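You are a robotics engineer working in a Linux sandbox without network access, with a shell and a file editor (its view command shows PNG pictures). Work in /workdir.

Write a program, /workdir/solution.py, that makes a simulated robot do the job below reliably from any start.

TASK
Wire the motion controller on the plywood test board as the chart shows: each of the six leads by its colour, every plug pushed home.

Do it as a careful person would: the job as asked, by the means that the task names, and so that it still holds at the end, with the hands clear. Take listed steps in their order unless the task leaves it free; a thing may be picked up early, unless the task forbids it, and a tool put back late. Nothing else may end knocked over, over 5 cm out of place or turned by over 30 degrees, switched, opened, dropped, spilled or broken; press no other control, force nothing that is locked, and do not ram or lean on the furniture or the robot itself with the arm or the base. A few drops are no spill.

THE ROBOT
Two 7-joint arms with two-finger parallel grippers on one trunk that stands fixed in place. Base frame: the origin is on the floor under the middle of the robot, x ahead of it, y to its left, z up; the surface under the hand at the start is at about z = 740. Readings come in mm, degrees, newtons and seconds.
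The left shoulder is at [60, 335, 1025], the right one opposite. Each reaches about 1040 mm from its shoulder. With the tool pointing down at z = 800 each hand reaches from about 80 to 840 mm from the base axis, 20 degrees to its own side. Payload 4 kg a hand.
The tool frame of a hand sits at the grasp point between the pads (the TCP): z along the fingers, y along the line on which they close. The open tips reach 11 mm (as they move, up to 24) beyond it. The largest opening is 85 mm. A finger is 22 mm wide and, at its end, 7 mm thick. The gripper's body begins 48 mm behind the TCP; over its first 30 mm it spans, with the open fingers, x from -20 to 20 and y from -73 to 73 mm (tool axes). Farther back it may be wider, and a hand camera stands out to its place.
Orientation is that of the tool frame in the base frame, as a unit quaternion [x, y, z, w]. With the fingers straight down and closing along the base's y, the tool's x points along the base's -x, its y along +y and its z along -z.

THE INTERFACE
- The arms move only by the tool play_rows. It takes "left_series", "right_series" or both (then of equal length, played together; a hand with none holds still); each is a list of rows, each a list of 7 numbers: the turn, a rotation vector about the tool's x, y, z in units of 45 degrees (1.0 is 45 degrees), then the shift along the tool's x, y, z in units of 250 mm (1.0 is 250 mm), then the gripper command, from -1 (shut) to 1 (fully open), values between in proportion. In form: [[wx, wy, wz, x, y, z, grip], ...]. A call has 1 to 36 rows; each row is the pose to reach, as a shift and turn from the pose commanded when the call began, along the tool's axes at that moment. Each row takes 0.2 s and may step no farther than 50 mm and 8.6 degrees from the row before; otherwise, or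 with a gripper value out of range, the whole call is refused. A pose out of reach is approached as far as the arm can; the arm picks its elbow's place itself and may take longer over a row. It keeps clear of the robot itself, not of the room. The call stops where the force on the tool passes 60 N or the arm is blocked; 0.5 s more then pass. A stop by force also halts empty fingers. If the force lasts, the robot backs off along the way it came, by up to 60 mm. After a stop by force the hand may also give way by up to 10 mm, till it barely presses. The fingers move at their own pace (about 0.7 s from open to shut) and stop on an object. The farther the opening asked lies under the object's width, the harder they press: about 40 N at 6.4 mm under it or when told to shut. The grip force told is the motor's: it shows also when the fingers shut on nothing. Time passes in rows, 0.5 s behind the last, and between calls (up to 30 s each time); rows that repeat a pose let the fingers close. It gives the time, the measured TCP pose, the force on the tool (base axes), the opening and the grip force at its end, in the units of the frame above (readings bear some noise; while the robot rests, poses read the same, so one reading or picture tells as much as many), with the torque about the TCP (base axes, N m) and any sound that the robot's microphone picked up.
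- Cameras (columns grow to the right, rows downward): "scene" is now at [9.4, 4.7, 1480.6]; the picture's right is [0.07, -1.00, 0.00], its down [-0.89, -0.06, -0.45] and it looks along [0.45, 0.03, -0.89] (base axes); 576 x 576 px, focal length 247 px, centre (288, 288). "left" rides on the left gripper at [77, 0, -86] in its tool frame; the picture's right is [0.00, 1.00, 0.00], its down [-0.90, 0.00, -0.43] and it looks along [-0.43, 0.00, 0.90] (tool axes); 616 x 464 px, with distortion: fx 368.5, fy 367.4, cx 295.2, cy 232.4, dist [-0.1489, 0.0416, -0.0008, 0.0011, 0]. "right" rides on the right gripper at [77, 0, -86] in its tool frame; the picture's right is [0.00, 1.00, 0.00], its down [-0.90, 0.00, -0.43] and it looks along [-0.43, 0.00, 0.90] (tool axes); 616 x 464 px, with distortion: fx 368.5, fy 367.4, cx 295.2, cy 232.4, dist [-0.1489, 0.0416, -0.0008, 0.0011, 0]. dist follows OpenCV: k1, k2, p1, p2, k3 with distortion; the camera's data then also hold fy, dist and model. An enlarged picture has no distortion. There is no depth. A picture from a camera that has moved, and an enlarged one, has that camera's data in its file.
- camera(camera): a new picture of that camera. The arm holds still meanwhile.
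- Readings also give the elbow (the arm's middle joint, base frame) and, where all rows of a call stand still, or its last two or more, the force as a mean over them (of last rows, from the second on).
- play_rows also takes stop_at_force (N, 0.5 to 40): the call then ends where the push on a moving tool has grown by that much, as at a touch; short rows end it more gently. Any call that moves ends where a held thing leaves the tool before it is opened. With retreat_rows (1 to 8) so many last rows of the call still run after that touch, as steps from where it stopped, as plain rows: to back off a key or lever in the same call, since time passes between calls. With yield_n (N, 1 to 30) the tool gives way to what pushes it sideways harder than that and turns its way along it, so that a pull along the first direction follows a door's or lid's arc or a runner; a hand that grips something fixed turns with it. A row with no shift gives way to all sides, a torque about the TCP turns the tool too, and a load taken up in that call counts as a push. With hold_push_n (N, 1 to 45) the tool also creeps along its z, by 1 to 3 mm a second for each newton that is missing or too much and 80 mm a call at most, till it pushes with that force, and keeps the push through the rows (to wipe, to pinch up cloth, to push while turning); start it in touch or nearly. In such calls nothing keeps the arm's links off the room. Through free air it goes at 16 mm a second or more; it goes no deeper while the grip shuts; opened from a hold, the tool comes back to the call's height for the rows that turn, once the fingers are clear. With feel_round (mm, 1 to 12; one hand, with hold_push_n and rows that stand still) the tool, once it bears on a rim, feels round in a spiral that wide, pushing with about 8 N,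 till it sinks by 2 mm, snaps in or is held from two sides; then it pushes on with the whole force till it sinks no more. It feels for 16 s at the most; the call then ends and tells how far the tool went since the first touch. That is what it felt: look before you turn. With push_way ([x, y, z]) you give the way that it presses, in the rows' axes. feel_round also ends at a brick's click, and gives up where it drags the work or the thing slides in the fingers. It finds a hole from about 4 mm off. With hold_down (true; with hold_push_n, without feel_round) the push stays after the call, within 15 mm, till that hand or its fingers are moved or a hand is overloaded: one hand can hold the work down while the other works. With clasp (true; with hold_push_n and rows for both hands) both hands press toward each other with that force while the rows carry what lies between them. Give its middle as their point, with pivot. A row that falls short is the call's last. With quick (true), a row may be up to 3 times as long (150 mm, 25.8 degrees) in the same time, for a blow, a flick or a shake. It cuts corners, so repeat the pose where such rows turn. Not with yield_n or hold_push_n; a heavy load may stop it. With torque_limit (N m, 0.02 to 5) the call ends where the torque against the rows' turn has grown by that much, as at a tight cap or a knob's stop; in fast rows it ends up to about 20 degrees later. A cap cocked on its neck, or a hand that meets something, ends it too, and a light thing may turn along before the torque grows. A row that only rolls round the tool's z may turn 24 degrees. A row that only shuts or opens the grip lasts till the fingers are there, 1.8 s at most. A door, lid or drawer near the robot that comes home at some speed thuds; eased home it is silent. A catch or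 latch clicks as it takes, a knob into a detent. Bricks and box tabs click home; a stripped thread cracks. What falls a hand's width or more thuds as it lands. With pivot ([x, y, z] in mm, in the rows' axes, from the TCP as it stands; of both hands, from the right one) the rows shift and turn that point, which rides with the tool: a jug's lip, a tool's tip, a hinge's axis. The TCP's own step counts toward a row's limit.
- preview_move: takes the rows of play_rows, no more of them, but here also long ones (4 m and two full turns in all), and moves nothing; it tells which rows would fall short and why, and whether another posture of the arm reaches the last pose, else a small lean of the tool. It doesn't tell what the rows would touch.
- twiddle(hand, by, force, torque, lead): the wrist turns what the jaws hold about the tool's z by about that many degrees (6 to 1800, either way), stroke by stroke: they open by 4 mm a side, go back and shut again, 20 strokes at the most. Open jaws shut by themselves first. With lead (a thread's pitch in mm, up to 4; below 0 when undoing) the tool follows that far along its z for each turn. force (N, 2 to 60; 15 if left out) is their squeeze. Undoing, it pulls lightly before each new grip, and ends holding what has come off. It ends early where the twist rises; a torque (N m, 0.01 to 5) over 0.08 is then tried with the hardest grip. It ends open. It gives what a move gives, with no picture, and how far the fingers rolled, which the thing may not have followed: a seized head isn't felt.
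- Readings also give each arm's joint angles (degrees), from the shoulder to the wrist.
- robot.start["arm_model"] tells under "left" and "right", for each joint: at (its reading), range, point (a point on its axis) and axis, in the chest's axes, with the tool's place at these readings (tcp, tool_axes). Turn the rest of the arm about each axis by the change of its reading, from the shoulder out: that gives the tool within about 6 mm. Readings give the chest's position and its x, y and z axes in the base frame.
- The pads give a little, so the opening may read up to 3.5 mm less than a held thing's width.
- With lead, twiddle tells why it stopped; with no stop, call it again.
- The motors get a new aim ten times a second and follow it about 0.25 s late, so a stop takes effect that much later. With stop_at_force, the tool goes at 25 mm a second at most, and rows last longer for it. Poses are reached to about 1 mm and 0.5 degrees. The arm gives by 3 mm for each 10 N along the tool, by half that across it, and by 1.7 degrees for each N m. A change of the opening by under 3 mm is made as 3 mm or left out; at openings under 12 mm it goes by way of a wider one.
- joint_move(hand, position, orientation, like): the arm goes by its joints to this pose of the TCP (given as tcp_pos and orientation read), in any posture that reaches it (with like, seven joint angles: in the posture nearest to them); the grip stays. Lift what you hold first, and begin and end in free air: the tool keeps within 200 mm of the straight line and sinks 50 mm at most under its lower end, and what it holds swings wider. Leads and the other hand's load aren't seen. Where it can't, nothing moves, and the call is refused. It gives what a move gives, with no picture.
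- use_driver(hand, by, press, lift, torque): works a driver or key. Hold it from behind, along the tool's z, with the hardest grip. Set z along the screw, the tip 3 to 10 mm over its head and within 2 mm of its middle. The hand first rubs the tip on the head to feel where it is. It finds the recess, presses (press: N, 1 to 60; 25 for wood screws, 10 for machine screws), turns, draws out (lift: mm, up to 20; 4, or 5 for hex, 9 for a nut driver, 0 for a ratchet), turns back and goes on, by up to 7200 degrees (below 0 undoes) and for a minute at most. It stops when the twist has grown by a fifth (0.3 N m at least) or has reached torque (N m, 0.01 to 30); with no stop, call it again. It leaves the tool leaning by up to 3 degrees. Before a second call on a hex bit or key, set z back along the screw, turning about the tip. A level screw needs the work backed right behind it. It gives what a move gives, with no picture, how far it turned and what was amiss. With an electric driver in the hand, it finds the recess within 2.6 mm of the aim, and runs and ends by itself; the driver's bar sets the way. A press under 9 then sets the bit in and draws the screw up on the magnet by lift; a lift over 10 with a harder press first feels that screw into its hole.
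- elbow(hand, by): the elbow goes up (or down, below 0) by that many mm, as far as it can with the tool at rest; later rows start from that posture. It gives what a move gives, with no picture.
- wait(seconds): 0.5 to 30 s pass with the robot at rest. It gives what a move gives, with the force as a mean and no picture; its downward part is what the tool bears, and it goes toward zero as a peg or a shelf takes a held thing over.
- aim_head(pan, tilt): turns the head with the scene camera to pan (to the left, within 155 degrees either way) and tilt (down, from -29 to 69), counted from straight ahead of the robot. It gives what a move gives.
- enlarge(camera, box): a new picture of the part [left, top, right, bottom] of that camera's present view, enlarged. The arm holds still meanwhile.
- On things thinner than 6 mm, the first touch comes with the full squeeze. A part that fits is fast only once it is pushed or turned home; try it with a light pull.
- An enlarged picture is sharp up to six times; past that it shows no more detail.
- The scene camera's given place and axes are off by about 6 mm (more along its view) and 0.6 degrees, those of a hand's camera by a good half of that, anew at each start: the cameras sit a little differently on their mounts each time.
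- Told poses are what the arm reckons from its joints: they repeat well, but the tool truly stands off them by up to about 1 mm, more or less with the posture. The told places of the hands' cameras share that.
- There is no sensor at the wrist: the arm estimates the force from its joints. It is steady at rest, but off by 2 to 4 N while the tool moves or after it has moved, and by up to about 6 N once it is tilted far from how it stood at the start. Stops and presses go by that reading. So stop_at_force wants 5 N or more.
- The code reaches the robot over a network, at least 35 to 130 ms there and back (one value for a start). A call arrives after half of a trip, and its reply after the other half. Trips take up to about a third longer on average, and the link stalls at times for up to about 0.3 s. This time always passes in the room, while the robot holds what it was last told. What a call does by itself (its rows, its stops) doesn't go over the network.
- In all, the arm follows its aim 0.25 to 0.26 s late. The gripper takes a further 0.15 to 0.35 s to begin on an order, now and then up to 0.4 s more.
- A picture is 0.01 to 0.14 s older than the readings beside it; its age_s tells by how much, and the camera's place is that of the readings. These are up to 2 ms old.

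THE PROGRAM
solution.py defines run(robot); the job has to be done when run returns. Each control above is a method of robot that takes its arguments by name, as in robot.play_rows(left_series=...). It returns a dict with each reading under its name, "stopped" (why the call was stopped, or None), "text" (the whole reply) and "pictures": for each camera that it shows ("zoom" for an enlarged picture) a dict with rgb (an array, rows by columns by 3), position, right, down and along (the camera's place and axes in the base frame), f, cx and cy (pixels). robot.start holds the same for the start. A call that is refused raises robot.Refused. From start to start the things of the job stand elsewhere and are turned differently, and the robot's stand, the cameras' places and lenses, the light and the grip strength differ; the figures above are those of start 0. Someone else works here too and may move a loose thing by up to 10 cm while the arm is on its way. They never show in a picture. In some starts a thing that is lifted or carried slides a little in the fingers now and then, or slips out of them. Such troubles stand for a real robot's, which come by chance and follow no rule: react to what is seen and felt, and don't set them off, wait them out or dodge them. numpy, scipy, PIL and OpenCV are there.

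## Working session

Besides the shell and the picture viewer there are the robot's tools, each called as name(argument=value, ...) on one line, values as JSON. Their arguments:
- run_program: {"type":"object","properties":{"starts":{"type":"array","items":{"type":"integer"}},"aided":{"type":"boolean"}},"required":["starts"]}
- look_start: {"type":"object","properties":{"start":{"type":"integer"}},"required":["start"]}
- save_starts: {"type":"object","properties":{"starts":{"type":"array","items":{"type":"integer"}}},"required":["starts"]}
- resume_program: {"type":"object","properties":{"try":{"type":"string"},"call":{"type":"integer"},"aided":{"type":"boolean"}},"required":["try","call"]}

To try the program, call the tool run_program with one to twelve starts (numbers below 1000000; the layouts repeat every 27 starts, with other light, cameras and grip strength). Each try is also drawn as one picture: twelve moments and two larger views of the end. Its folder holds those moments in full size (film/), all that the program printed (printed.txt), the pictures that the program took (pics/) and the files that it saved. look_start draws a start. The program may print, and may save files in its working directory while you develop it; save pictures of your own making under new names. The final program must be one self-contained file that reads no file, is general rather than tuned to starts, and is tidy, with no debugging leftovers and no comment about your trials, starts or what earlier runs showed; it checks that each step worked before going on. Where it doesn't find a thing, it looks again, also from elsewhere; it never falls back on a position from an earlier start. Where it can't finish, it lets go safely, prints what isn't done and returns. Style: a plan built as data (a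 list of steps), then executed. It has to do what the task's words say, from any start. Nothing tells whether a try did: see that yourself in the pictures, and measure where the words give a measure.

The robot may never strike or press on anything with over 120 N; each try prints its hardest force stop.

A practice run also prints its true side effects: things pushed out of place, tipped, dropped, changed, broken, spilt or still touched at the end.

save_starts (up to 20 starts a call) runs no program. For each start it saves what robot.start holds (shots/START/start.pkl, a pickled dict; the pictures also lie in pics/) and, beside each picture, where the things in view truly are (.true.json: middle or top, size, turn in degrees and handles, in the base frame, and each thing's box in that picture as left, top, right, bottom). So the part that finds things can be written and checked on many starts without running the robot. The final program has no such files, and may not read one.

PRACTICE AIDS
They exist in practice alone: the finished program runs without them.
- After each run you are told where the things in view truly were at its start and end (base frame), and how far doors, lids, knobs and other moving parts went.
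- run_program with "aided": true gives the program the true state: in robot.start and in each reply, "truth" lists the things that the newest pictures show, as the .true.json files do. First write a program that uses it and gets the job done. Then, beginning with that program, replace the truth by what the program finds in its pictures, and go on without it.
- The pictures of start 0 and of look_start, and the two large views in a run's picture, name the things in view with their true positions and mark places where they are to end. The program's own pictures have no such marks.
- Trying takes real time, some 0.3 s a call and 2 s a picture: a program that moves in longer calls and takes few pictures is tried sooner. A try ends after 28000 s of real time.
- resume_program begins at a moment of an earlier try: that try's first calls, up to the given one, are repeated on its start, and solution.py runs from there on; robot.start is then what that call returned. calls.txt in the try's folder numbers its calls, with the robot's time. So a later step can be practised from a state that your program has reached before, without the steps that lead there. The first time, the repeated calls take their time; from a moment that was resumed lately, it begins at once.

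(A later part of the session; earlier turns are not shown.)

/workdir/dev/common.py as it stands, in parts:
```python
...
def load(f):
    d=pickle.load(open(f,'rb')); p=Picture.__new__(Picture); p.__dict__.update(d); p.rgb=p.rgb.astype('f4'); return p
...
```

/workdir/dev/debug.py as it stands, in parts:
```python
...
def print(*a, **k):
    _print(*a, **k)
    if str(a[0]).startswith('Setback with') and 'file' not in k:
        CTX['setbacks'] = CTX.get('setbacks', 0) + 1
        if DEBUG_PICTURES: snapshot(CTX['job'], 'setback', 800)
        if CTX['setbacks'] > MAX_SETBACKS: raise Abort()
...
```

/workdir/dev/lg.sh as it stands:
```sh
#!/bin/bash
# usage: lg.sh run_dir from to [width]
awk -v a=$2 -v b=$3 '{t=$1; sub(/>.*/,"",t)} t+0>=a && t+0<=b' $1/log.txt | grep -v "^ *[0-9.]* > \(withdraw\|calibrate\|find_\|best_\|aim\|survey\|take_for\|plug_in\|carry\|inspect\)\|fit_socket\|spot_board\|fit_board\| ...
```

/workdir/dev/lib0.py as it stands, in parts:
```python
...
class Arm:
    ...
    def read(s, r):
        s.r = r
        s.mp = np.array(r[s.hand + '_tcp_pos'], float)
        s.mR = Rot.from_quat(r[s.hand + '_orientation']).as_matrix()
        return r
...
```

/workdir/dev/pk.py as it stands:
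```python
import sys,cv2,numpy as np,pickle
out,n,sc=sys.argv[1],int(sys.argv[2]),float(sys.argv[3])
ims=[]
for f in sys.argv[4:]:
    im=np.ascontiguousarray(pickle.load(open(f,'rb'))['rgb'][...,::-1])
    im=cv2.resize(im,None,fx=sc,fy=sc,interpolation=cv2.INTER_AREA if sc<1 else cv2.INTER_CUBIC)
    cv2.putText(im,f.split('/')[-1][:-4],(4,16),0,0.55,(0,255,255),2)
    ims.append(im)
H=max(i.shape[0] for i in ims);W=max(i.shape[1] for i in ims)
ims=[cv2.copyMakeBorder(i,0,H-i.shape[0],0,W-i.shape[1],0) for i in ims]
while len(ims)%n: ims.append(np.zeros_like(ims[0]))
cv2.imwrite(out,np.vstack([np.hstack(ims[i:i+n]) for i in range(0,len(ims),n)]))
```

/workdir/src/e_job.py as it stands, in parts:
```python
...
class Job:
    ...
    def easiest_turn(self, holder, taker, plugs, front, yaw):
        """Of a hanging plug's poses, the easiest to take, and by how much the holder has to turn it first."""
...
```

run_program(starts=[14,26,9,10], aided=true)

```text
start 14: the program ran to its end; ended at 1948 s after 1064 calls; force stops 0; side effects: none; picture: runs/022_start14/film.png
truly, at the start (base frame, mm): red lead middle [587.0, -363.0, 743.0]; red plug middle [586.0, -258.0, 747.0], turned -97.0 degrees; red plug middle [625.0, -265.0, 747.0], turned -90.0 degrees; green lead middle [755.0, 387.0, 743.0]; green plug middle [719.0, 289.0, 747.0], turned -94.0 degrees; green plug middle [758.0, 282.0, 747.0], turned -91.0 degrees; blue lead middle [438.0, -304.0, 743.0]; blue plug middle [430.0, -200.0, 747.0], turned -93.0 degrees; blue plug middle [470.0, -204.0, 747.0], turned -86.0 degrees; yellow lead middle [364.0, 352.0, 743.0]; yellow plug middle [384.0, 249.0, 746.0], turned -64.0 degrees; yellow plug middle [421.0, 264.0, 746.0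], turned -54.0 degrees; white lead middle [771.0, -351.0, 743.0]; white plug middle [709.0, -266.0, 746.0], turned -64.0 degrees; white plug middle [745.0, -249.0, 746.0], turned -48.0 degrees; black lead middle [670.0, 383.0, 743.0]
truly, at the end (base frame, mm): red lead middle [617.0, 73.0, 822.0]; red plug middle [670.0, 113.0, 823.0], turned -90.0 degrees; red plug middle [560.0, 130.0, 793.0], turned -91.0 degrees; green lead middle [625.0, 46.0, 805.0]; green plug middle [670.0, 55.0, 823.0], turned -91.0 degrees; green plug middle [560.0, 88.0, 793.0], turned 90.0 degrees; blue lead middle [600.0, 96.0, 835.0]; blue plug middle [670.0, 171.0, 823.0], turned -90.0 degrees; blue plug middle [561.0, 46.0, 794.0], turned -90.0 degrees; yellow lead middle [590.0, -54.0, 807.0]; yellow plug middle [560.0, 4.0, 793.0], turned 178.0 degrees; yellow plug middle [668.0, -67.0, 791.0], turned -152.0 degrees; white lead middle [609.0, -115.0, 796.0]; white plug middle [560.0, -38.0, 793.0], turned 90.0 degrees; white plug middle [664.0, -123.0, 785.0], turned -62.0 degrees; black lead middle [604.0, -61.0, 825.0]
Setback with the yellow lead from LIMIT to SENSOR: test drop.
Setback with the yellow lead from LIMIT to SENSOR: stopped in row 12 (left hand): the held thing left the tool; the commanded pose is now the measured one.
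Setback with the black lead from POWER to SUPPLY: test drop.

start 26: the program ran to its end; ended at 2541 s after 1393 calls; force stops 0; side effects: none; picture: runs/022_start26/film.png
truly, at the start (base frame, mm): red lead middle [624.0, -306.0, 743.0]; red plug middle [588.0, -209.0, 747.0], turned -71.0 degrees; red plug middle [628.0, -200.0, 747.0], turned -54.0 degrees; green lead middle [673.0, 417.0, 743.0]; green plug middle [672.0, 312.0, 747.0], turned -74.0 degrees; green plug middle [711.0, 319.0, 747.0], turned -71.0 degrees; blue lead middle [376.0, -304.0, 743.0]; blue plug middle [390.0, -200.0, 747.0], turned -105.0 degrees; blue plug middle [428.0, -212.0, 747.0], turned -98.0 degrees; yellow lead middle [482.0, 369.0, 743.0]; yellow plug middle [455.0, 267.0, 746.0], turned -90.0 degrees; yellow plug middle [495.0, 264.0, 746.0], turned -80.0 degrees; white lead middle [679.0, -386.0, 743.0]; white plug middle [654.0, -284.0, 746.0], turned -89.0 degrees; white plug middle [694.0, -282.0, 746.0], turned -71.0 degrees; black lead middle [573.0, 380.0, 743.0]
truly, at the end (base frame, mm): red lead middle [618.0, 75.0, 847.0]; red plug middle [560.0, 130.0, 793.0], turned 90.0 degrees; red plug middle [670.0, 113.0, 823.0], turned -91.0 degrees; green lead middle [606.0, 26.0, 839.0]; green plug middle [670.0, 55.0, 823.0], turned -90.0 degrees; green plug middle [561.0, 88.0, 794.0], turned -90.0 degrees; blue lead middle [630.0, 76.0, 837.0]; blue plug middle [560.0, 46.0, 793.0], turned 90.0 degrees; blue plug middle [670.0, 171.0, 823.0], turned -91.0 degrees; yellow lead middle [603.0, -81.0, 836.0]; yellow plug middle [668.0, -67.0, 791.0], turned 30.0 degrees; yellow plug middle [560.0, 4.0, 793.0], turned 179.0 degrees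; white lead middle [630.0, -62.0, 811.0]; white plug middle [664.0, -123.0, 785.0], turned -59.0 degrees; white plug middle [560.0, -38.0, 793.0], turned 90.0 degrees; black lead middle [642.0, -79.0, 850.0]
Setback with the white lead from PROBE to PLATE: stopped in row 8 (right hand): the held thing left the tool; the commanded pose is now the measured one.
Setback with the white lead from PROBE to PLATE: test drop.
Setback with the green lead from Y to Y MOTOR: test drop.
Setback with the green lead from Y to Y MOTOR: the green plug does not hang so that it can be taken.
Setback with the green lead from Y to Y MOTOR: the green plug does not hang so that it can be taken.
Setback with the green lead from Y to Y MOTOR: the green plug does not hang so that it can be taken.
Setback with the red lead from X to X MOTOR: the red plug does not hang so that it can be taken.

start 9: the program ran to its end; ended at 1611 s after 894 calls; force stops 0; side effects: none; picture: runs/022_start9/film.png
truly, at the start (base frame, mm): red lead middle [682.0, -209.0, 748.0]; red plug middle [649.0, -113.0, 748.0], turned -78.0 degrees; red plug middle [688.0, -105.0, 747.0], turned 61.0 degrees; green lead middle [700.0, 502.0, 744.0]; green plug middle [717.0, 400.0, 747.0], turned -151.0 degrees; green plug middle [735.0, 407.0, 747.0], turned 176.0 degrees; blue lead middle [415.0, -159.0, 743.0]; blue plug middle [433.0, -55.0, 747.0], turned -107.0 degrees; blue plug middle [471.0, -70.0, 747.0], turned -101.0 degrees; yellow lead middle [345.0, 361.0, 743.0]; yellow plug middle [378.0, 261.0, 746.0], turned -56.0 degrees; yellow plug middle [413.0, 281.0, 746.0], turned -47.0 degrees; white lead middle [648.0, -284.0, 743.0]; white plug middle [617.0, -183.0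, 746.0], turned -82.0 degrees; white plug middle [657.0, -179.0, 746.0], turned -28.0 degrees; black lead middle [646.0, 512.0, 744.0]
truly, at the end (base frame, mm): red lead middle [627.0, 165.0, 847.0]; red plug middle [560.0, 230.0, 793.0], turned 90.0 degrees; red plug middle [670.0, 213.0, 823.0], turned -90.0 degrees; green lead middle [619.0, 206.0, 809.0]; green plug middle [670.0, 155.0, 823.0], turned -90.0 degrees; green plug middle [560.0, 188.0, 793.0], turned 91.0 degrees; blue lead middle [605.0, 199.0, 836.0]; blue plug middle [670.0, 271.0, 823.0], turned -90.0 degrees; blue plug middle [560.0, 146.0, 793.0], turned -90.0 degrees; yellow lead middle [609.0, 51.0, 868.0]; yellow plug middle [668.0, 33.0, 791.0], turned 30.0 degrees; yellow plug middle [560.0, 104.0, 793.0], turned -90.0 degrees; white lead middle [586.0, -26.0, 818.0]; white plug middle [560.0, 62.0, 793.0], turned 0.0 degrees; white plug middle [664.0, -23.0, 785.0], turned -150.0 degrees; black lead middle [598.0, 111.0, 845.0]
Setback with the green lead from Y to Y MOTOR: test drop.
Setback with the green lead from Y to Y MOTOR: test drop.

start 10: the program ran to its end; ended at 2311 s after 1241 calls; force stops 0; side effects: none; picture: runs/022_start10/film.png
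truly, at the start (base frame, mm): red lead middle [622.0, -261.0, 743.0]; red plug middle [614.0, -156.0, 747.0], turned -93.0 degrees; red plug middle [654.0, -161.0, 747.0], turned -87.0 degrees; green lead middle [644.0, 450.0, 743.0]; green plug middle [636.0, 346.0, 747.0], turned -78.0 degrees; green plug middle [676.0, 351.0, 747.0], turned -75.0 degrees; blue lead middle [498.0, -225.0, 743.0]; blue plug middle [473.0, -123.0, 747.0], turned -84.0 degrees; blue plug middle [513.0, -121.0, 747.0], turned -77.0 degrees; yellow lead middle [453.0, 462.0, 743.0]; yellow plug middle [417.0, 362.0, 746.0], turned -95.0 degrees; yellow plug middle [457.0, 356.0, 746.0], turned -85.0 degrees; white lead middle [800.0, -181.0, 743.0]; white plug middle [775.0, -79.0, 746.0], turned -86.0 degrees; white plug middle [815.0, -77.0, 746.0], turned -70.0 degrees; black lead middle [566.0, 460.0, 743.0]
truly, at the end (base frame, mm): red lead middle [623.0, 161.0, 848.0]; red plug middle [560.0, 230.0, 793.0], turned -91.0 degrees; red plug middle [670.0, 213.0, 823.0], turned -90.0 degrees; green lead middle [630.0, 222.0, 836.0]; green plug middle [670.0, 155.0, 823.0], turned 89.0 degrees; green plug middle [560.0, 188.0, 793.0], turned -91.0 degrees; blue lead middle [652.0, 168.0, 860.0]; blue plug middle [560.0, 146.0, 793.0], turned -91.0 degrees; blue plug middle [670.0, 271.0, 823.0], turned -90.0 degrees; yellow lead middle [649.0, 110.0, 826.0]; yellow plug middle [560.0, 104.0, 793.0], turned 90.0 degrees; yellow plug middle [668.0, 33.0, 791.0], turned -149.0 degrees; white lead middle [609.0, -31.0, 839.0]; white plug middle [560.0, 62.0, 793.0], turned -1.0 degrees; white plug middle [664.0, -23.0, 785.0], turned -61.0 degrees; black lead middle [598.0,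 96.0, 830.0]
Setback with the white lead from PROBE to PLATE: test drop.
Setback with the yellow lead from LIMIT to SENSOR: test drop.
Setback with the yellow lead from LIMIT to SENSOR: the plug has slid out too far in the right hand.
Setback with the green lead from Y to Y MOTOR: the green plug does not go into Y MOTOR.
```

```bash
cd /workdir; cat > dev/l2.sh <<'EOF'
#!/bin/bash
dev/lg.sh $1 $2 $3 ${4:-170} | grep -v "spot_plugs\|SNAP [hpt]\|> close_in\|> easiest\|> feel\|> gather\|< hand_over\|INHAND aimed" | sed 's/ F\[[^]]*\]//g; s/\(easiest_turn.*\) | l .*/\1/; s/\(close_in [A-Za-z]*\) | l .*/\1/; s/true centre off//'
EOF
chmod +x dev/l2.sh; grep -n "SNAP setback" runs/022_start26/log.txt; dev/l2.sh runs/022_start26 880 2150 | head -130
```

```text
40: 129.4     SNAP setback pic19
57: 174.6     SNAP setback pic27
281: 937.8     SNAP setback pic167
305:1098.7     SNAP setback pic193
347:1344.4     SNAP setback pic239
372:1439.7     SNAP setback pic250
526:2087.2     SNAP setback pic371
 882.9 fit_plug [153, 154, 155] q 0.47 d [-0. -0.4 0.1] tilt [-25.2 2.3] 25 yaw 82 ERR [-1.4 1.3 0.7] yaw -92.0 tilt 25
 905.9 spot_hanging [159, 160, 161] q 0.77 d [-5.1 -2.6 -3.4] tilt [-24.6 2.7] 25 yaw 88 ERR [-6.1 -1.1 -2.8] yaw -92.0 tilt 25
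 919.0 fit_plug [162, 163, 164] q 0.56 d [11.3 1.2 4.2] tilt [-24.9 3.2] 25 yaw 85 ERR [-1.7 2.1 1.3] yaw -93.0 tilt 25
 919.0 < easiest_turn [<[ 417.7 -121.4 869.6] z[ -3. -24. -52.]> 0]
 925.9 INHAND taken left green pic166 w 14.0 [-0.6 0.5 1.7] lean 35 yaw -95.0 tilt 25
 925.9 < close_in True
 934.6 TEST DROP right [ 403. -77. 1196.]
 936.4 ! play_rows {} ['heard: thud']
 937.8 SETBACK in take_high test drop | l [421 -7 971] w14.0 q[17 21 -9 108 -42 44 -86] | r [402 -77 1196] w0.0 q[7 23 -52 58 19 106 144]
 937.8 SNAP setback pic167
 947.4 > pick_up green
 947.4 TEST HIGH
 947.4 > take_high left right green
 970.8 spot_hanging [169, 170, 171] q 0.65 d [-2.5 -2.3 18.1] tilt [-72.1 17.7] 74 yaw 175 ERR [ 3.4 -0.3 -0.2] yaw 107.0 tilt 74
 984.4 fit_plug [172, 173, 174] q 0.58 d [-0.5 -0.2 -0.2] tilt [-71.2 17.9] 73 yaw 175 ERR [ 3. -0.5 -0.2] yaw 107.0 tilt 74
 984.4 < easiest_turn [<[408.5 117.5 886.7] z[-13. -53. -16.]> -127.79]
1003.8 spot_hanging [176, 177, 178] q 0.78 d [ 5.4 2. -1.2] tilt [56.1 48.1] 74 yaw -135 ERR [ 3.6 0.2 -0.4] yaw -20.0 tilt 73
1017.5 fit_plug [179, 180, 181] q 0.46 d [-1. -1.7 1.1] tilt [54.2 52.5] 75 yaw -127 ERR [ 3.1 -1.1 0.4] yaw -20.0 tilt 73
1033.8 spot_hanging [183, 184, 185] q 0.79 d [ 5.5 1.9 -0.9] tilt [56.1 48.2] 74 yaw -133 ERR [ 3.7 0.1 -0.1] yaw -20.0 tilt 73
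1048.1 fit_plug [186, 187, 188] q 0.47 d [-1.5 -0.5 0.2] tilt [54.3 51.8] 75 yaw -128 ERR [ 2.7 -0.1 -0.1] yaw -20.0 tilt 73
1064.3 spot_hanging [190, 191, 192] q 0.50 d [ 0.5 -6. 3.5] tilt [50. 60.8] 79 yaw -94 ERR [ 9.1 -4.7 0.4] yaw -20.0 tilt 73
1064.3 > put_down left
1098.7 SNAP setback pic193
1098.7 > pick_up green
1107.6 < feel_down 2.50
1113.2 > take_low left right green
1137.4 spot_hanging [200, 201] q 0.90 d [-35. 14.2 39. ] tilt [-70.6 6. ] 71 yaw -170 ERR [ 1.4 -3. -0.7] yaw 121.0 tilt 68
1137.4 > take_high left right green
1168.5 spot_hanging [203, 204, 205] q 0.60 d [ 3.5 1.2 -0.6] tilt [-68.5 1.3] 68 yaw -166 ERR [ 3.2 -1.8 -0.9] yaw 121.0 tilt 68
1182.0 fit_plug [206, 207, 208] q 0.68 d [-0.2 1.5 0.8] tilt [-67.7 1.3] 68 yaw -166 ERR [ 3. -0.4 -0. ] yaw 121.0 tilt 68
1182.0 < easiest_turn [<[414.8 122.7 868.9] z[ -1. -53. -22.]> -143.02]
1202.2 spot_hanging [210, 211, 212] q 0.75 d [ 7.9 -1.4 0.8] tilt [53.4 42. ] 68 yaw -32 ERR [ 2.6 -1.2 -0.4] yaw -22.0 tilt 68
1216.4 fit_plug [213, 214, 215] q 0.51 d [-0.1 0.6 0.8] tilt [54.7 42.5] 69 yaw -39 ERR [ 2.5 -0.7 0.2] yaw -22.0 tilt 68
1239.5 spot_hanging [219, 220, 221] q 0.73 d [ 7.6 -1. 0.6] tilt [51.7 45.1] 69 yaw -130 ERR [ 2.7 -0.5 -0.7] yaw -22.0 tilt 68
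1253.3 fit_plug [222, 223, 224] q 0.47 d [-0.1 -0.6 0.4] tilt [52.5 44. ] 68 yaw -128 ERR [ 2.5 -1.2 -0.3] yaw -22.0 tilt 68
1269.8 spot_hanging [226, 227, 228] q 0.75 d [ 9. -0.4 0.4] tilt [55.5 36.8] 67 yaw -131 ERR [ 2.9 -0.6 -0.5] yaw -22.0 tilt 68
1283.9 fit_plug [229, 230, 231] q 0.49 d [-0.8 -1.5 0.9] tilt [55.4 36.7] 66 yaw -132 ERR [ 2.1 -2.1 0.4] yaw -22.0 tilt 68
1300.2 spot_hanging [233, 234, 235] q 0.65 d [-15.6 3.1 -2. ] tilt [56.1 35.6] 66 yaw -135 ERR [ 3.2 -1.2 0.1] yaw -22.0 tilt 68
1313.8 fit_plug [236, 237, 238] q 0.50 d [-0.6 -0.8 0.5] tilt [55.3 37.6] 67 yaw -132 ERR [ 2.8 -1.9 0.5] yaw -22.0 tilt 68
1316.0 > put_down left
1344.4 SNAP setback pic239
1344.4 > pick_up green
1353.1 < feel_down 2.50
1358.5 > take_low left right green
1375.6 spot_hanging [244, 245] q 0.88 d [-36.8 10.2 53.2] tilt [-67.1 15.6] 69 yaw 86 ERR [ 2. -2.4 -1.2] yaw 110.0 tilt 68
1375.6 > take_high left right green
1406.4 spot_hanging [247, 248, 249] q 0.50 d [ 8.9 29.7 6.6] tilt [ 83.5 -21.5] 86 yaw -41 ERR [5.8 7.3 2.1] yaw 110.0 tilt 68
1406.4 > put_down left
1439.7 SNAP setback pic250
1439.7 > give_up green
1439.7 > pick_up green
1448.4 < feel_down 2.50
1453.8 TEST HIGH
1453.8 > take_high left right green
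1476.2 spot_hanging [255, 256, 257] q 0.77 d [-32.7 13.6 53.7] tilt [-66.5 14.4] 68 yaw -179
1489.7 fit_plug [258, 259, 260] q 0.62 d [-0.6 -0.6 -0.3] tilt [-66.1 15.1] 68 yaw -180
1489.7 < easiest_turn [<[378.2 133. 922.2] z[-12. -52. -22.]> -130.79]
1509.3 spot_hanging [262, 263, 264] q 0.71 d [6.9 2.1 0.7] tilt [50.1 47.6] 69 yaw -124 ERR [ 3.4 -1.2 -0.7] yaw -21.0 tilt 68
1523.4 fit_plug [265, 266, 267] q 0.51 d [-0.2 0.1 0.4] tilt [51.5 45. ] 68 yaw -125 ERR [ 2.8 -1.3 -0.2] yaw -21.0 tilt 68
1539.5 spot_hanging [269, 270, 271] q 0.80 d [7.4 3.7 0.3] tilt [52.9 42.4] 68 yaw -134 ERR [ 3.1 -0.1 -0.9] yaw -21.0 tilt 68
1553.2 fit_plug [272, 273, 274] q 0.50 d [-0.6 -1.7 0.8] tilt [51.8 44.8] 68 yaw -127 ERR [ 2.9 -1.5 -0.2] yaw -21.0 tilt 68
1569.5 spot_hanging [276, 277, 278] q 0.70 d [-8.1 -4.7 0.5] tilt [48.9 49.3] 69 yaw -40 ERR [ 2.5 -1.8 1.1] yaw -21.0 tilt 68
1583.8 fit_plug [279, 280, 281] q 0.47 d [ 1.5 1.6 -1. ] tilt [54.8 39.1] 67 yaw 49 ERR [ 2.7 -1.2 0.5] yaw -21.0 tilt 68
1600.1 spot_hanging [283, 284, 285] q 0.69 d [-5.9 -2.6 -1.3] tilt [55. 35.3] 65 yaw -133 ERR [ 2.9 -0.8 -0.1] yaw -21.0 tilt 68
1614.2 fit_plug [286, 287, 288] q 0.58 d [-0.5 0.4 0.2] tilt [54.1 38.8] 67 yaw -130 ERR [ 2.8 -0.2 -0.1] yaw -21.0 tilt 68
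1614.2 < easiest_turn [<[405.1 117.7 867.7] z[-31. 43. -23.]> 0]
1621.7 INHAND taken right green pic290 w 14.8 [1.2 0.5 1.5] lean 35 yaw -25.0 tilt 62
1621.7 < close_in True
1630.8 > hand_over left right
1644.3 > turn_round right
1661.1 > take_low right left green
1676.8 spot_hanging [294, 295] q 0.96 d [ 25.5 -10.4 -11.2] tilt [ 7.1 -26.7] 28 yaw -0 ERR [-0.8 -2.9 -2.9] yaw -3.0 tilt 28
1676.8 > take_high right left green
1701.9 spot_hanging [297, 298, 299] q 0.89 d [-9.4 9. -4.9] tilt [ -4.1 -26.6] 27 yaw 67 ERR [-0.6 2.7 1.4] yaw -24.0 tilt 28
1710.1 fit_plug [300, 301, 302] q 0.64 d [-0.1 0.1 0.5] tilt [ -5.4 -25.6] 26 yaw 158 ERR [-0.6 3.1 2. ] yaw -24.0 tilt 28
1710.1 < easiest_turn [<[ 402.1 -110.9 864.4] z[ 25. -5. -51.]> -71.65]
1728.0 spot_hanging [304, 305, 306] q 0.77 d [-4.6 1.8 -0.5] tilt [-27.1 -2.6] 27 yaw 86 ERR [-1.5 1.6 0.9] yaw -95.0 tilt 28
1742.0 fit_plug [307, 308, 309] q 0.59 d [ 0.5 -0.2 0.3] tilt [-26.9 -3.7] 27 yaw 87 ERR [-1.2 1.4 1.2] yaw -95.0 tilt 28
1742.0 < easiest_turn [<[ 407.4 -118.5 868.7] z[ 4. -26. -51.]> 0]
1748.4 INHAND taken left green pic311 w 14.0 [ 0.3 -0. 3.3] lean 35 yaw -94.0 tilt 28
1748.4 < close_in True
1782.6 push 20.0, 'feel_round': 5} ['the left : [0.0, 5.6, -8.8]', 
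1790.2 push 20.0, 'pivot': [6.45, 0.0, 32.0]} ['heard: snap']
1792.3 push 2} []
1816.8 push 20.0, 'feel_round': 5} ['the right : [0.7, 2.0, -6.9]', 
1824.3 push 20.0, 'pivot': [6.45, 0.0, 32.0]} ['heard: snap']
1826.5 push 2} []
1838.7 > pick_up red
1847.6 < feel_down 2.50
1856.2 > take_low right left red
1888.9 spot_hanging [329, 330] q 1.00 d [-3.1 -3.9 -4.2] tilt [-4.5 4. ] 6 yaw 96 ERR [-0.8 -2.4 -1.7] yaw -85.0 tilt 5
1893.3 fit_plug [331, 332] q 0.98 d [0.6 0.3 0.4] tilt [-3.6 4.2] 6 yaw 96 ERR [-0.1 -2.2 -1.3] yaw -85.0 tilt 5
1898.2 INHAND taken left red pic334 w 14.0 [ 1.1 -0.3 -1.2] lean 35 yaw -84.0 tilt 6
1898.2 < close_in True
1898.2 > hand_over right left
1911.7 TEST HIGH
1911.7 > take_high left right red
1942.2 spot_hanging [337, 338, 339] q 0.89 d [ -0.7 8.4 -14.6] tilt [ 1.6 -0.7] 2 yaw -179 ERR [ 3.7 0.1 -1.1] yaw 93.0 tilt 1
1950.5 fit_plug [340, 341, 342] q 0.55 d [-0.2 0.1 0.5] tilt [ 1.8 -0.2] 2 yaw -179 ERR [ 3.6 0.2 -0.6] yaw 93.0 tilt 1
1966.9 spot_hanging [344, 345, 346] q 0.96 d [-0.3 1.2 -0.2] tilt [1.9 0.6] 2 yaw -172 ERR [ 3.3 0.9 -0.7] yaw 93.0 tilt 1
1975.6 fit_plug [347, 348, 349] q 0.67 d [ 0.5 -0.3 0.3] tilt [ 1.3 -0.4] 1 yaw -179 ERR [ 3.7 0.6 -0.3] yaw 93.0 tilt 1
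1975.6 < easiest_turn [<[411.7 120.9 869. ] z[ 0. 1. -57.]> -89.29]
1994.1 spot_hanging [351, 352, 353] q 0.93 d [0.4 1.1 0.1] tilt [ 1. -0.4] 1 yaw -179 ERR [ 3.8 0.9 -0.4] yaw 93.0 tilt 1
2002.5 fit_plug [354, 355, 356] q 0.68 d [-0.3 0. 0.5] tilt [ 1.2 -0.4] 1 yaw -177 ERR [3.5 0.8 0.2] yaw 93.0 tilt 1
2002.5 < easiest_turn [<[411.5 121.1 869.5] z[ 0. 1. -57.]> 85.05]
2021.0 spot_hanging [358, 359, 360] q 0.95 d [-0.3 1.6 -0.2] tilt [1.7 0. ] 2 yaw -80 ERR [ 3.3 1.2 -0.7] yaw 93.0 tilt 1
2029.2 fit_plug [361, 362, 363] q 0.68 d [ 0.2 -0.5 0.5] tilt [ 1.5 -0.5] 2 yaw 1 ERR [ 3.3 0.8 -0.1] yaw 93.0 tilt 1
2029.2 < easiest_turn [<[411.4 121.1 869.2] z[ 0. 1. -57.]> -88.60]
2048.0 spot_hanging [365, 366, 367] q 0.99 d [-0.1 1.4 0.1] tilt [1.6 0.3] 2 yaw 5 ERR [ 3.5 1.1 -0.4] yaw 93.0 tilt 1
2057.2 fit_plug [368, 369, 370] q 0.63 d [ 0.4 -0.7 0.3] tilt [ 0.7 -0.7] 1 yaw -1 ERR [ 3.7 0.7 -0.1] yaw 93.0 tilt 1
2057.2 < easiest_turn [<[411.8 120.8 869.2] z[ 1. 1. -57.]> 90.00]
2059.7 > put_down left
2087.2 SNAP setback pic371
2087.2 > pick_up red
2095.3 < feel_down 2.50
2100.4 > take_low left right red
2131.3 spot_hanging [380, 381] q 1.00 d [34.2 25. 3.6] tilt [-0.7 2. ] 2 yaw -93 ERR [ 2. -3.1 -1.9] yaw 90.0 tilt 1
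2145.1 spot_hanging [383, 384] q 0.98 d [ 1.1 1.7 -0.4] tilt [0.8 0.3] 1 yaw -179 ERR [ 1.7 -2.7 -1.9] yaw 90.0 tilt 1
2149.5 fit_plug [385, 386] q 0.95 d [0.2 0.6 0.4] tilt [0.7 0.4] 1 yaw 180 ERR [ 2. -2.2 -1.5] yaw 90.0 tilt 1
```

```bash
cd /workdir; awk '$1>1911 && $1<2060' runs/022_start26/log.txt | grep "< easiest" | sed 's/ F\[[^]]*\]//g' | cut -c1-260; python3 - <<'EOF'
import pickle,glob
for n in (345,352,359,366):
    d=pickle.load(open(glob.glob(f'runs/022_start26/p{n}*')[0],'rb')); print(n,[(t['name'],t['centre'],t.get('yaw'),t.get('tilt')) for t in d['truth'] if 'red' in t['name']])
EOF
python3 dev/pk.py /tmp/a.png 4 0.6 runs/022_start26/p34[578]* runs/022_start26/p349* runs/022_start26/p35[2456]*  runs/022_start26/p179* runs/022_start26/p18[01]* runs/022_start26/p191*
```

```text
1975.6   < easiest_turn [<[411.7 120.9 869. ] z[  0.   1. -57.] x[57.  1.  0.]> -89.29] | l [412 173 1199] w14.0 q[29 11 7 66 -1 103 -113] | r [370 8 1001] w84.8 q[27 8 1 133 -92 32 -56]
2002.5   < easiest_turn [<[411.5 121.1 869.5] z[  0.   1. -57.] x[-57.  -3.  -1.]> 85.05] | l [463 120 1199] w14.0 q[23 22 -7 51 3 107 -30] | r [371 8 1001] w84.8 q[27 8 0 133 -92 32 -56]
2029.2   < easiest_turn [<[411.4 121.1 869.2] z[  0.   1. -57.] x[57.  1.  0.]> -88.60] | l [417 170 1198] w14.0 q[29 12 7 65 -2 103 -108] | r [370 8 1000] w84.8 q[26 8 0 133 -92 32 -56]
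2057.2   < easiest_turn [<[411.8 120.8 869.2] z[  1.   1. -57.] x[-57.   1.  -1.]> 90.00] | l [461 115 1199] w14.0 q[24 22 -8 51 3 107 -28] | r [370 8 1001] w84.8 q[26 8 -1 133 -93 32 -56]
345 [('red lead', [420.0, 126.0, 1065.0], None, None), ('red plug', [408.0, 120.0, 880.0], 93.0, 1), ('red plug', [412.0, 174.0, 1178.0], -90.0, 35)]
352 [('red lead', [422.0, 113.0, 1065.0], None, None), ('red plug', [408.0, 120.0, 880.0], 93.0, 1), ('red plug', [464.0, 120.0, 1178.0], -179.0, 35)]
359 [('red lead', [421.0, 125.0, 1065.0], None, None), ('red plug', [408.0, 120.0, 880.0], 93.0, 1), ('red plug', [417.0, 172.0, 1177.0], -94.0, 35)]
366 [('red lead', [420.0, 112.0, 1065.0], None, None), ('red plug', [408.0, 120.0, 880.0], 93.0, 1), ('red plug', [462.0, 115.0, 1178.0], 178.0, 35)]
```

View /tmp/a.png

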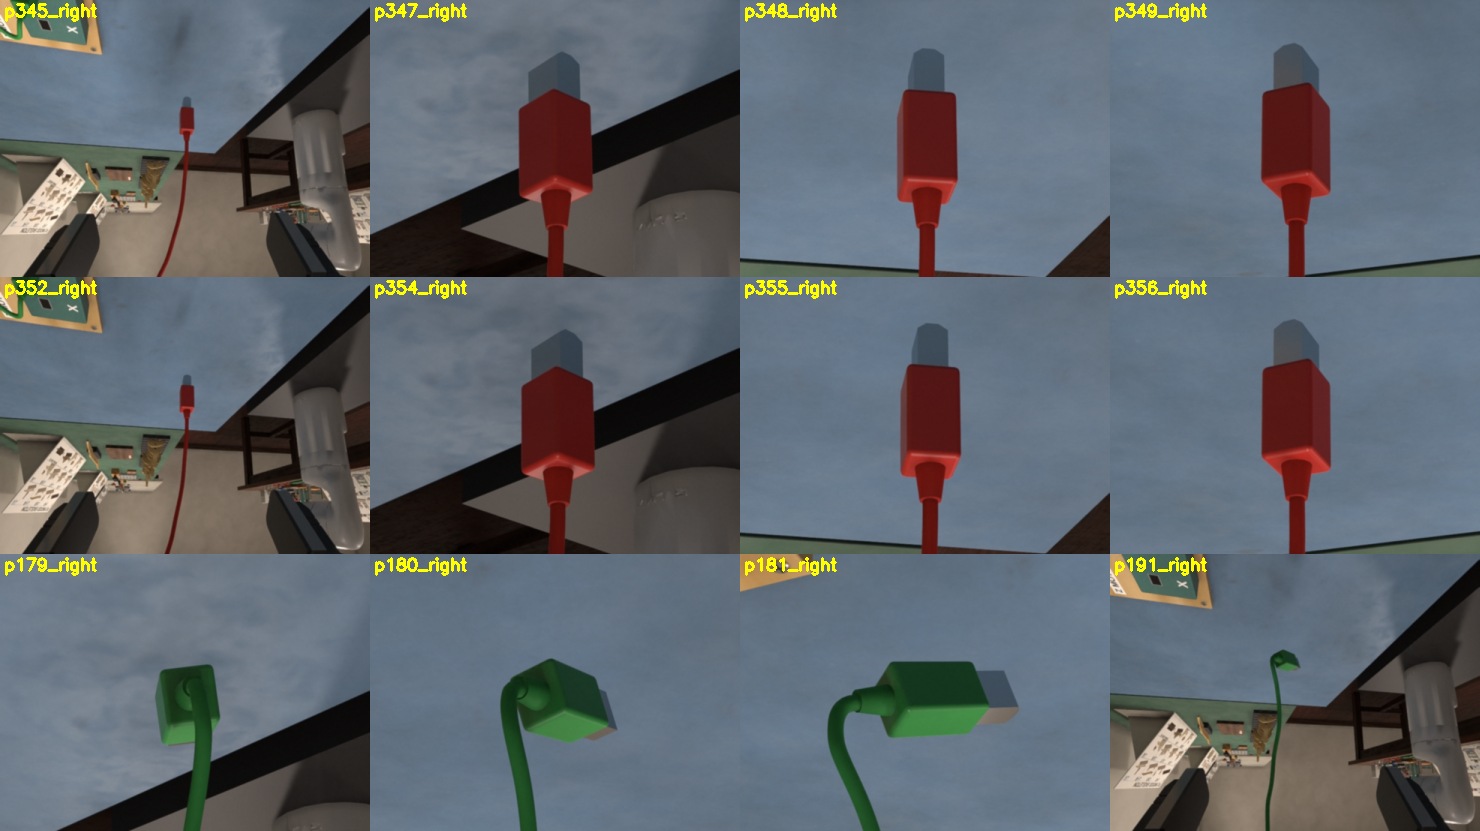

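```bash
cd /workdir; grep -n "SNAP setback" runs/022_start10/log.txt; dev/lg.sh runs/022_start10 480 1750 190 | grep -v "spot_plugs\|SNAP [hpt]\|> close_in\|> easiest\|> feel\|> gather\|< hand_over\|spot_hang\|close_in True" | sed 's/ F\[[^]]*\]//g; s/\(easiest_turn.*\) | l .*/\1/' | head -120
```

```text
25:  75.8     SNAP setback pic8
199: 661.4     SNAP setback pic108
227: 722.7     SNAP setback pic115
438:1528.2     SNAP setback pic245
 504.4 fit_plug [86, 87] q 0.87 d [0.1 0.1 0.5] tilt [ 2.8 -1.7] 3 yaw 13 ERR [ 1.3 -0.2 0.6] yaw -80.0 tilt 3
 509.3 INHAND taken right yellow pic89 w 13.3 [-0.6 0.4 0.9] lean 35 yaw -77.0 tilt 3
 509.3 > hand_over left right
 523.1 TEST HIGH
 523.1 > take_high right left yellow
 560.7 fit_plug [97, 98, 99] q 0.94 d [ 0.4 -0.3 -0.2] tilt [-0.2 -2.4] 2 yaw 76 ERR [0. 1.1 2.1] yaw 75.0 tilt 2
 560.7 < easiest_turn [<[ 413.5 -122. 858.4] z[ 2. -0. -57.]> 0]
 567.6 INHAND taken left yellow pic101 w 11.9 [-0.7 0.3 4.4] lean 35 yaw 77.0 tilt 2
 593.5 INHAND aimed left yellow pic104 w 11.9 [-1.1 0.5 4.5] lean 35 yaw 120.0 tilt 0
 605.2 push 20.0, 'feel_round': 5} ['the left : [7.9, 8.2, -0.7]']
 605.2 > unplug left
 617.2 INHAND aimed left yellow pic107 w 11.9 [-1.5 0.6 4.4] lean 35 yaw 119.0 tilt 2
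 635.1 push 20.0, 'feel_round': 5} ['the left : [1.6, -2.1, -5.1]']
 642.7 push 20.0, 'pivot': [6.45, 0.0, 32.0]} ['heard: snap']
 644.9 push 2} []
 658.3 TEST DROP right [483. 103. 870.]
 661.4 SETBACK in carry_to_controller test drop | l [480 420 1060] w29.6 q[-18 17 -8 84 2 79 -80] | r [482 103 871] w11.9 q[48 43 -20 93 66 49 72]
 661.4 SNAP setback pic108
 661.4 > take_out left yellow
 676.9 INHAND taken left yellow pic109 w 11.9 [ 0.6 0.1 -2.6] lean 35 yaw 119.0 tilt 1
 676.9 > unplug left
 680.2 ! play_rows {} ['heard: pop']
 686.2 > pick_up yellow
 700.7 INHAND aimed left yellow pic112 w 11.9 [ 0.5 0.8 -3.2] lean 35 yaw 120.0 tilt 1
 704.6 push 20.0, 'feel_round': 5} ['the left : [-0.2, 0.8, -10.4]', 'heard: snap', 
 722.7 SETBACK in aim the plug has slid out too far in the right hand | l [480 420 1060] w29.6 q[-20 17 -11 84 3 79 -81] | r [548 103 842] w11.9 q[43 49 -19 86 67 46 77]
 722.7 SNAP setback pic115
 722.7 > unplug right
 726.2 > take_out left yellow
 742.6 INHAND taken left yellow pic116 w 11.9 [1.5 0.4 0.1] lean 35 yaw 119.0 tilt 1
 742.6 > unplug left
 745.9 ! play_rows {} ['heard: pop']
 752.1 > pick_up yellow
 752.1 > hand_over right left
 763.4 > take_low left right yellow
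 779.0 fit_plug [121, 122] q 0.71 d [0.5 0.3 0.7] tilt [ 16.3 -13. ] 21 yaw 110 ERR [ 2.1 -0.3 0.5] yaw -163.0 tilt 22
 779.0 > take_high left right yellow
 826.4 fit_plug [129, 130, 131] q 0.83 d [-0.1 0.1 -0.2] tilt [ 18.3 -12.4] 22 yaw -66 ERR [ 0.5 -0.1 0.5] yaw -157.0 tilt 22
 826.4 < easiest_turn [<[411.8 125.3 862.6] z[ 12. 18. -53.]> 0]
 833.7 INHAND taken right yellow pic133 w 12.9 [ 0.5 -0.6 0.2] lean 35 yaw -158.0 tilt 22
 838.6 > hand_over left right
 853.0 > turn_round right
 867.7 > take_low right left yellow
 890.4 > take_high right left yellow
 923.2 fit_plug [145, 146, 147] q 0.81 d [0.7 0.7 0.3] tilt [ 1.3 29.5] 30 yaw -144 ERR [0.3 1.3 2.6] yaw 29.0 tilt 30
 923.2 < easiest_turn [<[ 404. -107.5 850.3] z[-28. 1. -50.]> 124.41]
 953.8 fit_plug [152, 153, 154] q 0.85 d [ 0.4 -0.1 -0. ] tilt [-25.1 -16.6] 30 yaw -32 ERR [0.3 0.8 1.8] yaw 154.0 tilt 30
 953.8 < easiest_turn [<[ 410.3 -118.7 869.5] z[ 16. -24. -50.]> 0]
 961.3 INHAND taken left yellow pic156 w 12.9 [ 0.3 -0.2 4.4] lean 35 yaw 152.0 tilt 31
 993.1 INHAND aimed left yellow pic159 w 12.9 [0.3 0. 4.2] lean 35 yaw -150.0 tilt 0
 998.0 push 20.0, 'feel_round': 5} ['the left : [-1.2, 0.9, -13.0]', 'heard: snap', 
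1017.1 INHAND aimed right yellow pic162 w 12.9 [1. 0.2 0.2] lean 35 yaw 90.0 tilt 0
1020.7 push 20.0, 'feel_round': 5} ['the right : [-0.3, 0.3, -9.7]', 'heard: snap', 
1031.7 > pick_up black
1043.8 < feel_down 2.50
1052.2 TEST HIGH
1052.2 > take_high left right black
1086.8 fit_plug [172, 173, 174] q 0.84 d [-0.1 -0. 0.1] tilt [ 2.5 -1.9] 3 yaw 12
1086.8 < easiest_turn [<[420.8 121.5 867. ] z[ 2. 3. -57.]> 0]
1100.0 > hand_over left right
1114.1 > turn_round right
1130.1 > take_low right left black
1164.4 fit_plug [185, 186] q 0.94 d [1. 0.8 0.4] tilt [-1.5 -0.7] 2 yaw -153
1194.9 push 20.0, 'feel_round': 5} ['the left : [-2.4, 0.3, -9.3]', 'heard: snap', 
1226.7 push 20.0, 'feel_round': 5} ['the right : [-1.0, 0.3, -7.4]', 'heard: snap', 
1238.1 > pick_up green
1249.8 < feel_down 2.50
1258.6 > take_low left right green
1311.4 fit_plug [211, 212] q 0.99 d [-2. -1. 1.8] tilt [3. 1.5] 3 yaw 168 ERR [ 0.6 -0.9 0.3] yaw -102.0 tilt 3
1316.9 INHAND taken right green pic214 w 15.0 [0.5 0.4 1.8] lean 35 yaw -102.0 tilt 3
1316.9 > hand_over left right
1330.5 TEST HIGH
1330.5 > take_high right left green
1370.3 fit_plug [222, 223, 224] q 0.94 d [ 0.2 -0. 0.2] tilt [2.4 0.8] 3 yaw 66 ERR [0.5 1.2 1.5] yaw 65.0 tilt 3
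1370.3 < easiest_turn [<[ 402.3 -118.3 858.8] z[ -1. 2. -57.]> 26.75]
1410.5 fit_plug [231, 232, 233] q 0.69 d [0.5 0.3 0.5] tilt [1.8 1.4] 2 yaw 91 ERR [0.3 0.7 0.8] yaw 92.0 tilt 2
1410.5 < easiest_turn [<[ 414. -121. 868.2] z[ -1. 2. -57.]> 0]
1417.1 INHAND taken left green pic235 w 13.9 [-1.9 0.6 -0.8] lean 35 yaw 91.0 tilt 2
1451.8 INHAND aimed left green pic238 w 13.9 [-1.3 0.3 0.3] lean 35 yaw 90.0 tilt 0
1469.0 push 20.0, 'feel_round': 5} ['the left : [-2.1, -4.5, -3.6]']
1469.0 > unplug left
1481.3 INHAND aimed left green pic241 w 13.9 [-1.5 -0.3 -0.5] lean 35 yaw 90.0 tilt 1
1498.6 push 20.0, 'feel_round': 5} ['the left : [-2.5, -5.6, -3.0]']
1498.6 > unplug left
1510.9 INHAND aimed left green pic244 w 13.9 [-1.3 0.4 -0.8] lean 35 yaw 90.0 tilt 0
1525.0 push 20.0, 'feel_round': 5} ['the left : [-0.2, -9.2, -15.6]', 
1525.0 > unplug left
1528.2 SETBACK in plug_in the green plug does not go into Y MOTOR | l [672 151 879] w13.9 q[-4 54 -7 64 -33 67 -74] | r [486 54 940] w15.0 q[38 34 -28 97 63 52 79]
1528.2 SNAP setback pic245
1534.5 > pick_up green
1534.5 > hand_over left right
1545.4 > take_low right left green
1556.8 > take_high right left green
1590.8 fit_plug [254, 255, 256] q 0.79 d [0.3 0.1 0.2] tilt [16. 8.] 18 yaw -0 ERR [0. 1. 0.9] yaw -1.0 tilt 18
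1590.8 < easiest_turn [<[ 403.6 -114. 863.7] z[ -8. 16. -55.]> 107.63]
1622.7 fit_plug [261, 262, 263] q 0.84 d [ 0.3 -0.1 0.2] tilt [-13.4 12.3] 18 yaw 108 ERR [-0.3 0.4 1.5] yaw 108.0 tilt 18
1622.7 < easiest_turn [<[ 413.4 -120.1 869.4] z[-12. -13. -54.]> 0]
1629.3 INHAND taken left green pic265 w 13.9 [-0.2 0.3 0.9] lean 35 yaw 108.0 tilt 19
1662.0 INHAND aimed left green pic268 w 13.9 [-0.2 0.7 0.8] lean 35 yaw 89.0 tilt 0
1673.7 push 20.0, 'feel_round': 5} ['the left : [-0.8, 4.5, -11.5]', 
1681.3 push 20.0, 'pivot': [6.45, 0.0, 32.0]} ['heard: snap']
1683.5 push 2} []
1703.2 INHAND aimed right green pic271 w 15.0 [0.8 0.5 1.9] lean 35 yaw -90.0 tilt 1
1706.8 push 20.0, 'feel_round': 5} ['the right : [-0.9, 0.0, -9.7]', 'heard: snap', 
1718.8 > pick_up red
1729.0 < feel_down 2.50
1737.5 > take_low right left red
```

```bash
cd /workdir; awk '$1>1430 && $1<1690' runs/022_start10/log.txt | grep "fit_socket\|play_rows" | cut -c1-260; python3 dev/pk.py /tmp/a.png 4 0.7 runs/022_start10/p23[678]* runs/022_start10/p24[0345]* runs/022_start10/p267*
```

```text
1446.6     fit_socket [pic236] [670.3 152.2 811.1] d [-1.2 -1.8  0. ] q 0.65
1448.6     fit_socket [pic236 pic237] [670.3 153.8 811. ] d [-0.   1.6 -0.2] q 0.56
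1469.0       ! play_rows {'hold_push_n': 20.0, 'feel_round': 5} ['the left tool went since the first touch: [-2.1, -4.5, -3.6]']
1476.0     fit_socket [pic239] [670.4 151.6 811.1] d [-1.2 -2.3  0. ] q 0.69
1477.9     fit_socket [pic239 pic240] [670.4 152.1 811.5] d [-0.   0.4  0.4] q 0.50
1498.6       ! play_rows {'hold_push_n': 20.0, 'feel_round': 5} ['the left tool went since the first touch: [-2.5, -5.6, -3.0]']
1505.6     fit_socket [pic242] [670.3 151.6 811.1] d [-1.2 -2.4  0. ] q 0.69
1507.5     fit_socket [pic242 pic243] [670.4 153.4 812.8] d [0.  1.7 1.6] q 0.48
1525.0       ! play_rows {'hold_push_n': 20.0, 'feel_round': 5} ['the left tool went since the first touch: [-0.2, -9.2, -15.6]', 'stopped in row 3 (left hand): it sank and bears again, or is held from two sides; the commanded pose is now the measured one']
1656.8     fit_socket [pic266] [670.4 152.2 811.1] d [-1.2 -1.8  0. ] q 0.69
1658.8     fit_socket [pic266 pic267] [670.4 153.8 812.7] d [0.  1.6 1.6] q 0.67
1673.7       ! play_rows {'hold_push_n': 20.0, 'feel_round': 5} ['the left tool went since the first touch: [-0.8, 4.5, -11.5]', 'stopped in row 3 (left hand): it sank and bears again, or is held from two sides; the commanded pose is now the measured one']
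1681.3       ! play_rows {'hold_push_n': 20.0, 'pivot': [6.45, 0.0, 32.0]} ['heard: snap']
1683.5       ! play_rows {'hold_push_n': 2} []
```

View /tmp/a.png

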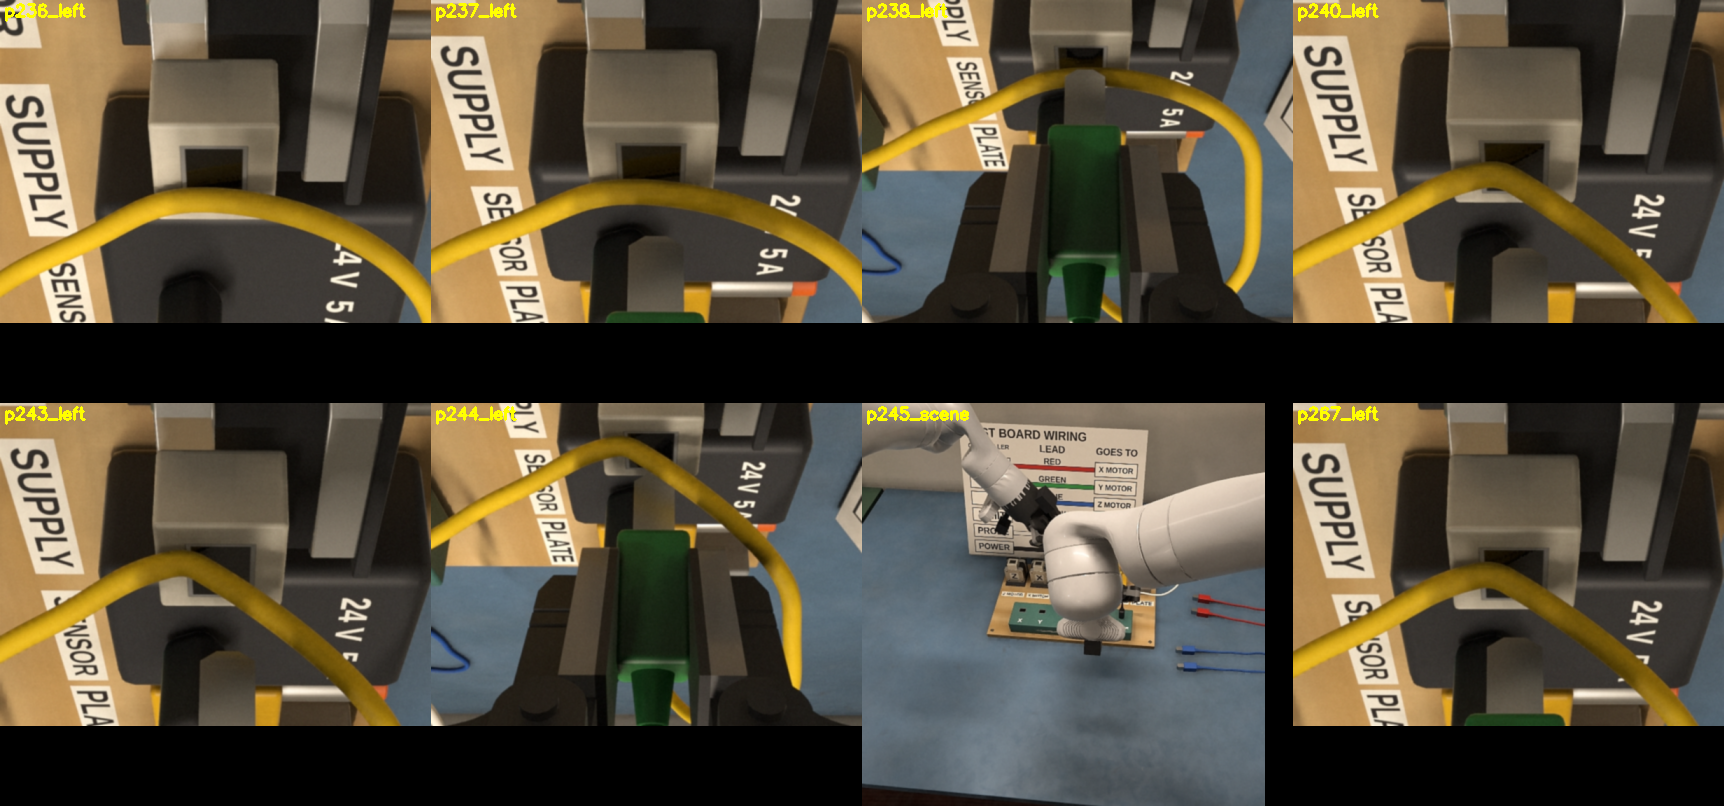

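```bash
cd /workdir; cat > dev/am.py <<'EOF'
import re,glob,sys,collections
tot=collections.Counter()
for d in sorted(glob.glob('runs/01[89]_*')+glob.glob('runs/02*')):
    log=open(d+'/log.txt').read()
    for m in re.finditer(r'> plug_in (\w+) (\w+)\n(.*?)(< plug_in|SETBACK[^\n]*)',log,re.S):
        body=m[3]; aims=body.split('> aim')[1:]
        q=[[float(x) for x in re.findall(r'fit_socket.* q ([\d.]+)',a)] for a in aims]
        ok=m[4].startswith('<'); tot[m[2],len(aims),ok]+=1
        if q and q[0] and (min(q[0])<0.75 or len(aims)>1): print(d[5:],m[1],m[2],q,re.findall(r'fit_socket \[pic(\d+)',body)[0],'ok' if ok else m[4][8:60])
print(sorted(tot.items()))
EOF
python3 dev/am.py
```

```text
018_start19 yellow right [[1.0, 0.6]] 77 ok
018_start20 black left [[0.12]] 83 in aim the socket SUPPLY is not clear to see | l [65
018_start20 black left [[0.12]] 85 in aim the socket SUPPLY is not clear to see | l [65
018_start20 black left [[0.12]] 87 in aim the socket SUPPLY is not clear to see | l [65
018_start20 black left [[0.12]] 89 in aim the socket SUPPLY is not clear to see | l [65
018_start20 black left [[0.17]] 91 in aim the socket SUPPLY is not clear to see | l [65
018_start5 green left [[0.85, 0.67]] 116 ok
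018_start5 red left [[1.0, 0.69]] 147 ok
018_start5 blue left [[1.0, 0.69]] 182 ok
018_start6 blue right [[1.0, 0.81], [1.0, 0.81], [1.0, 1.0]] 178 in plug_in the blue plug does not go into Z | l [480
018_start8 green left [[1.0, 0.69]] 128 okTraceback (most recent call last):
  File "/workdir/dev/am.py", line 4, in <module>
    log=open(d+'/log.txt').read()
        ~~~~^^^^^^^^^^^^^^
FileNotFoundError: [Errno 2] No such file or directory: 'runs/019_start8/log.txt'
```

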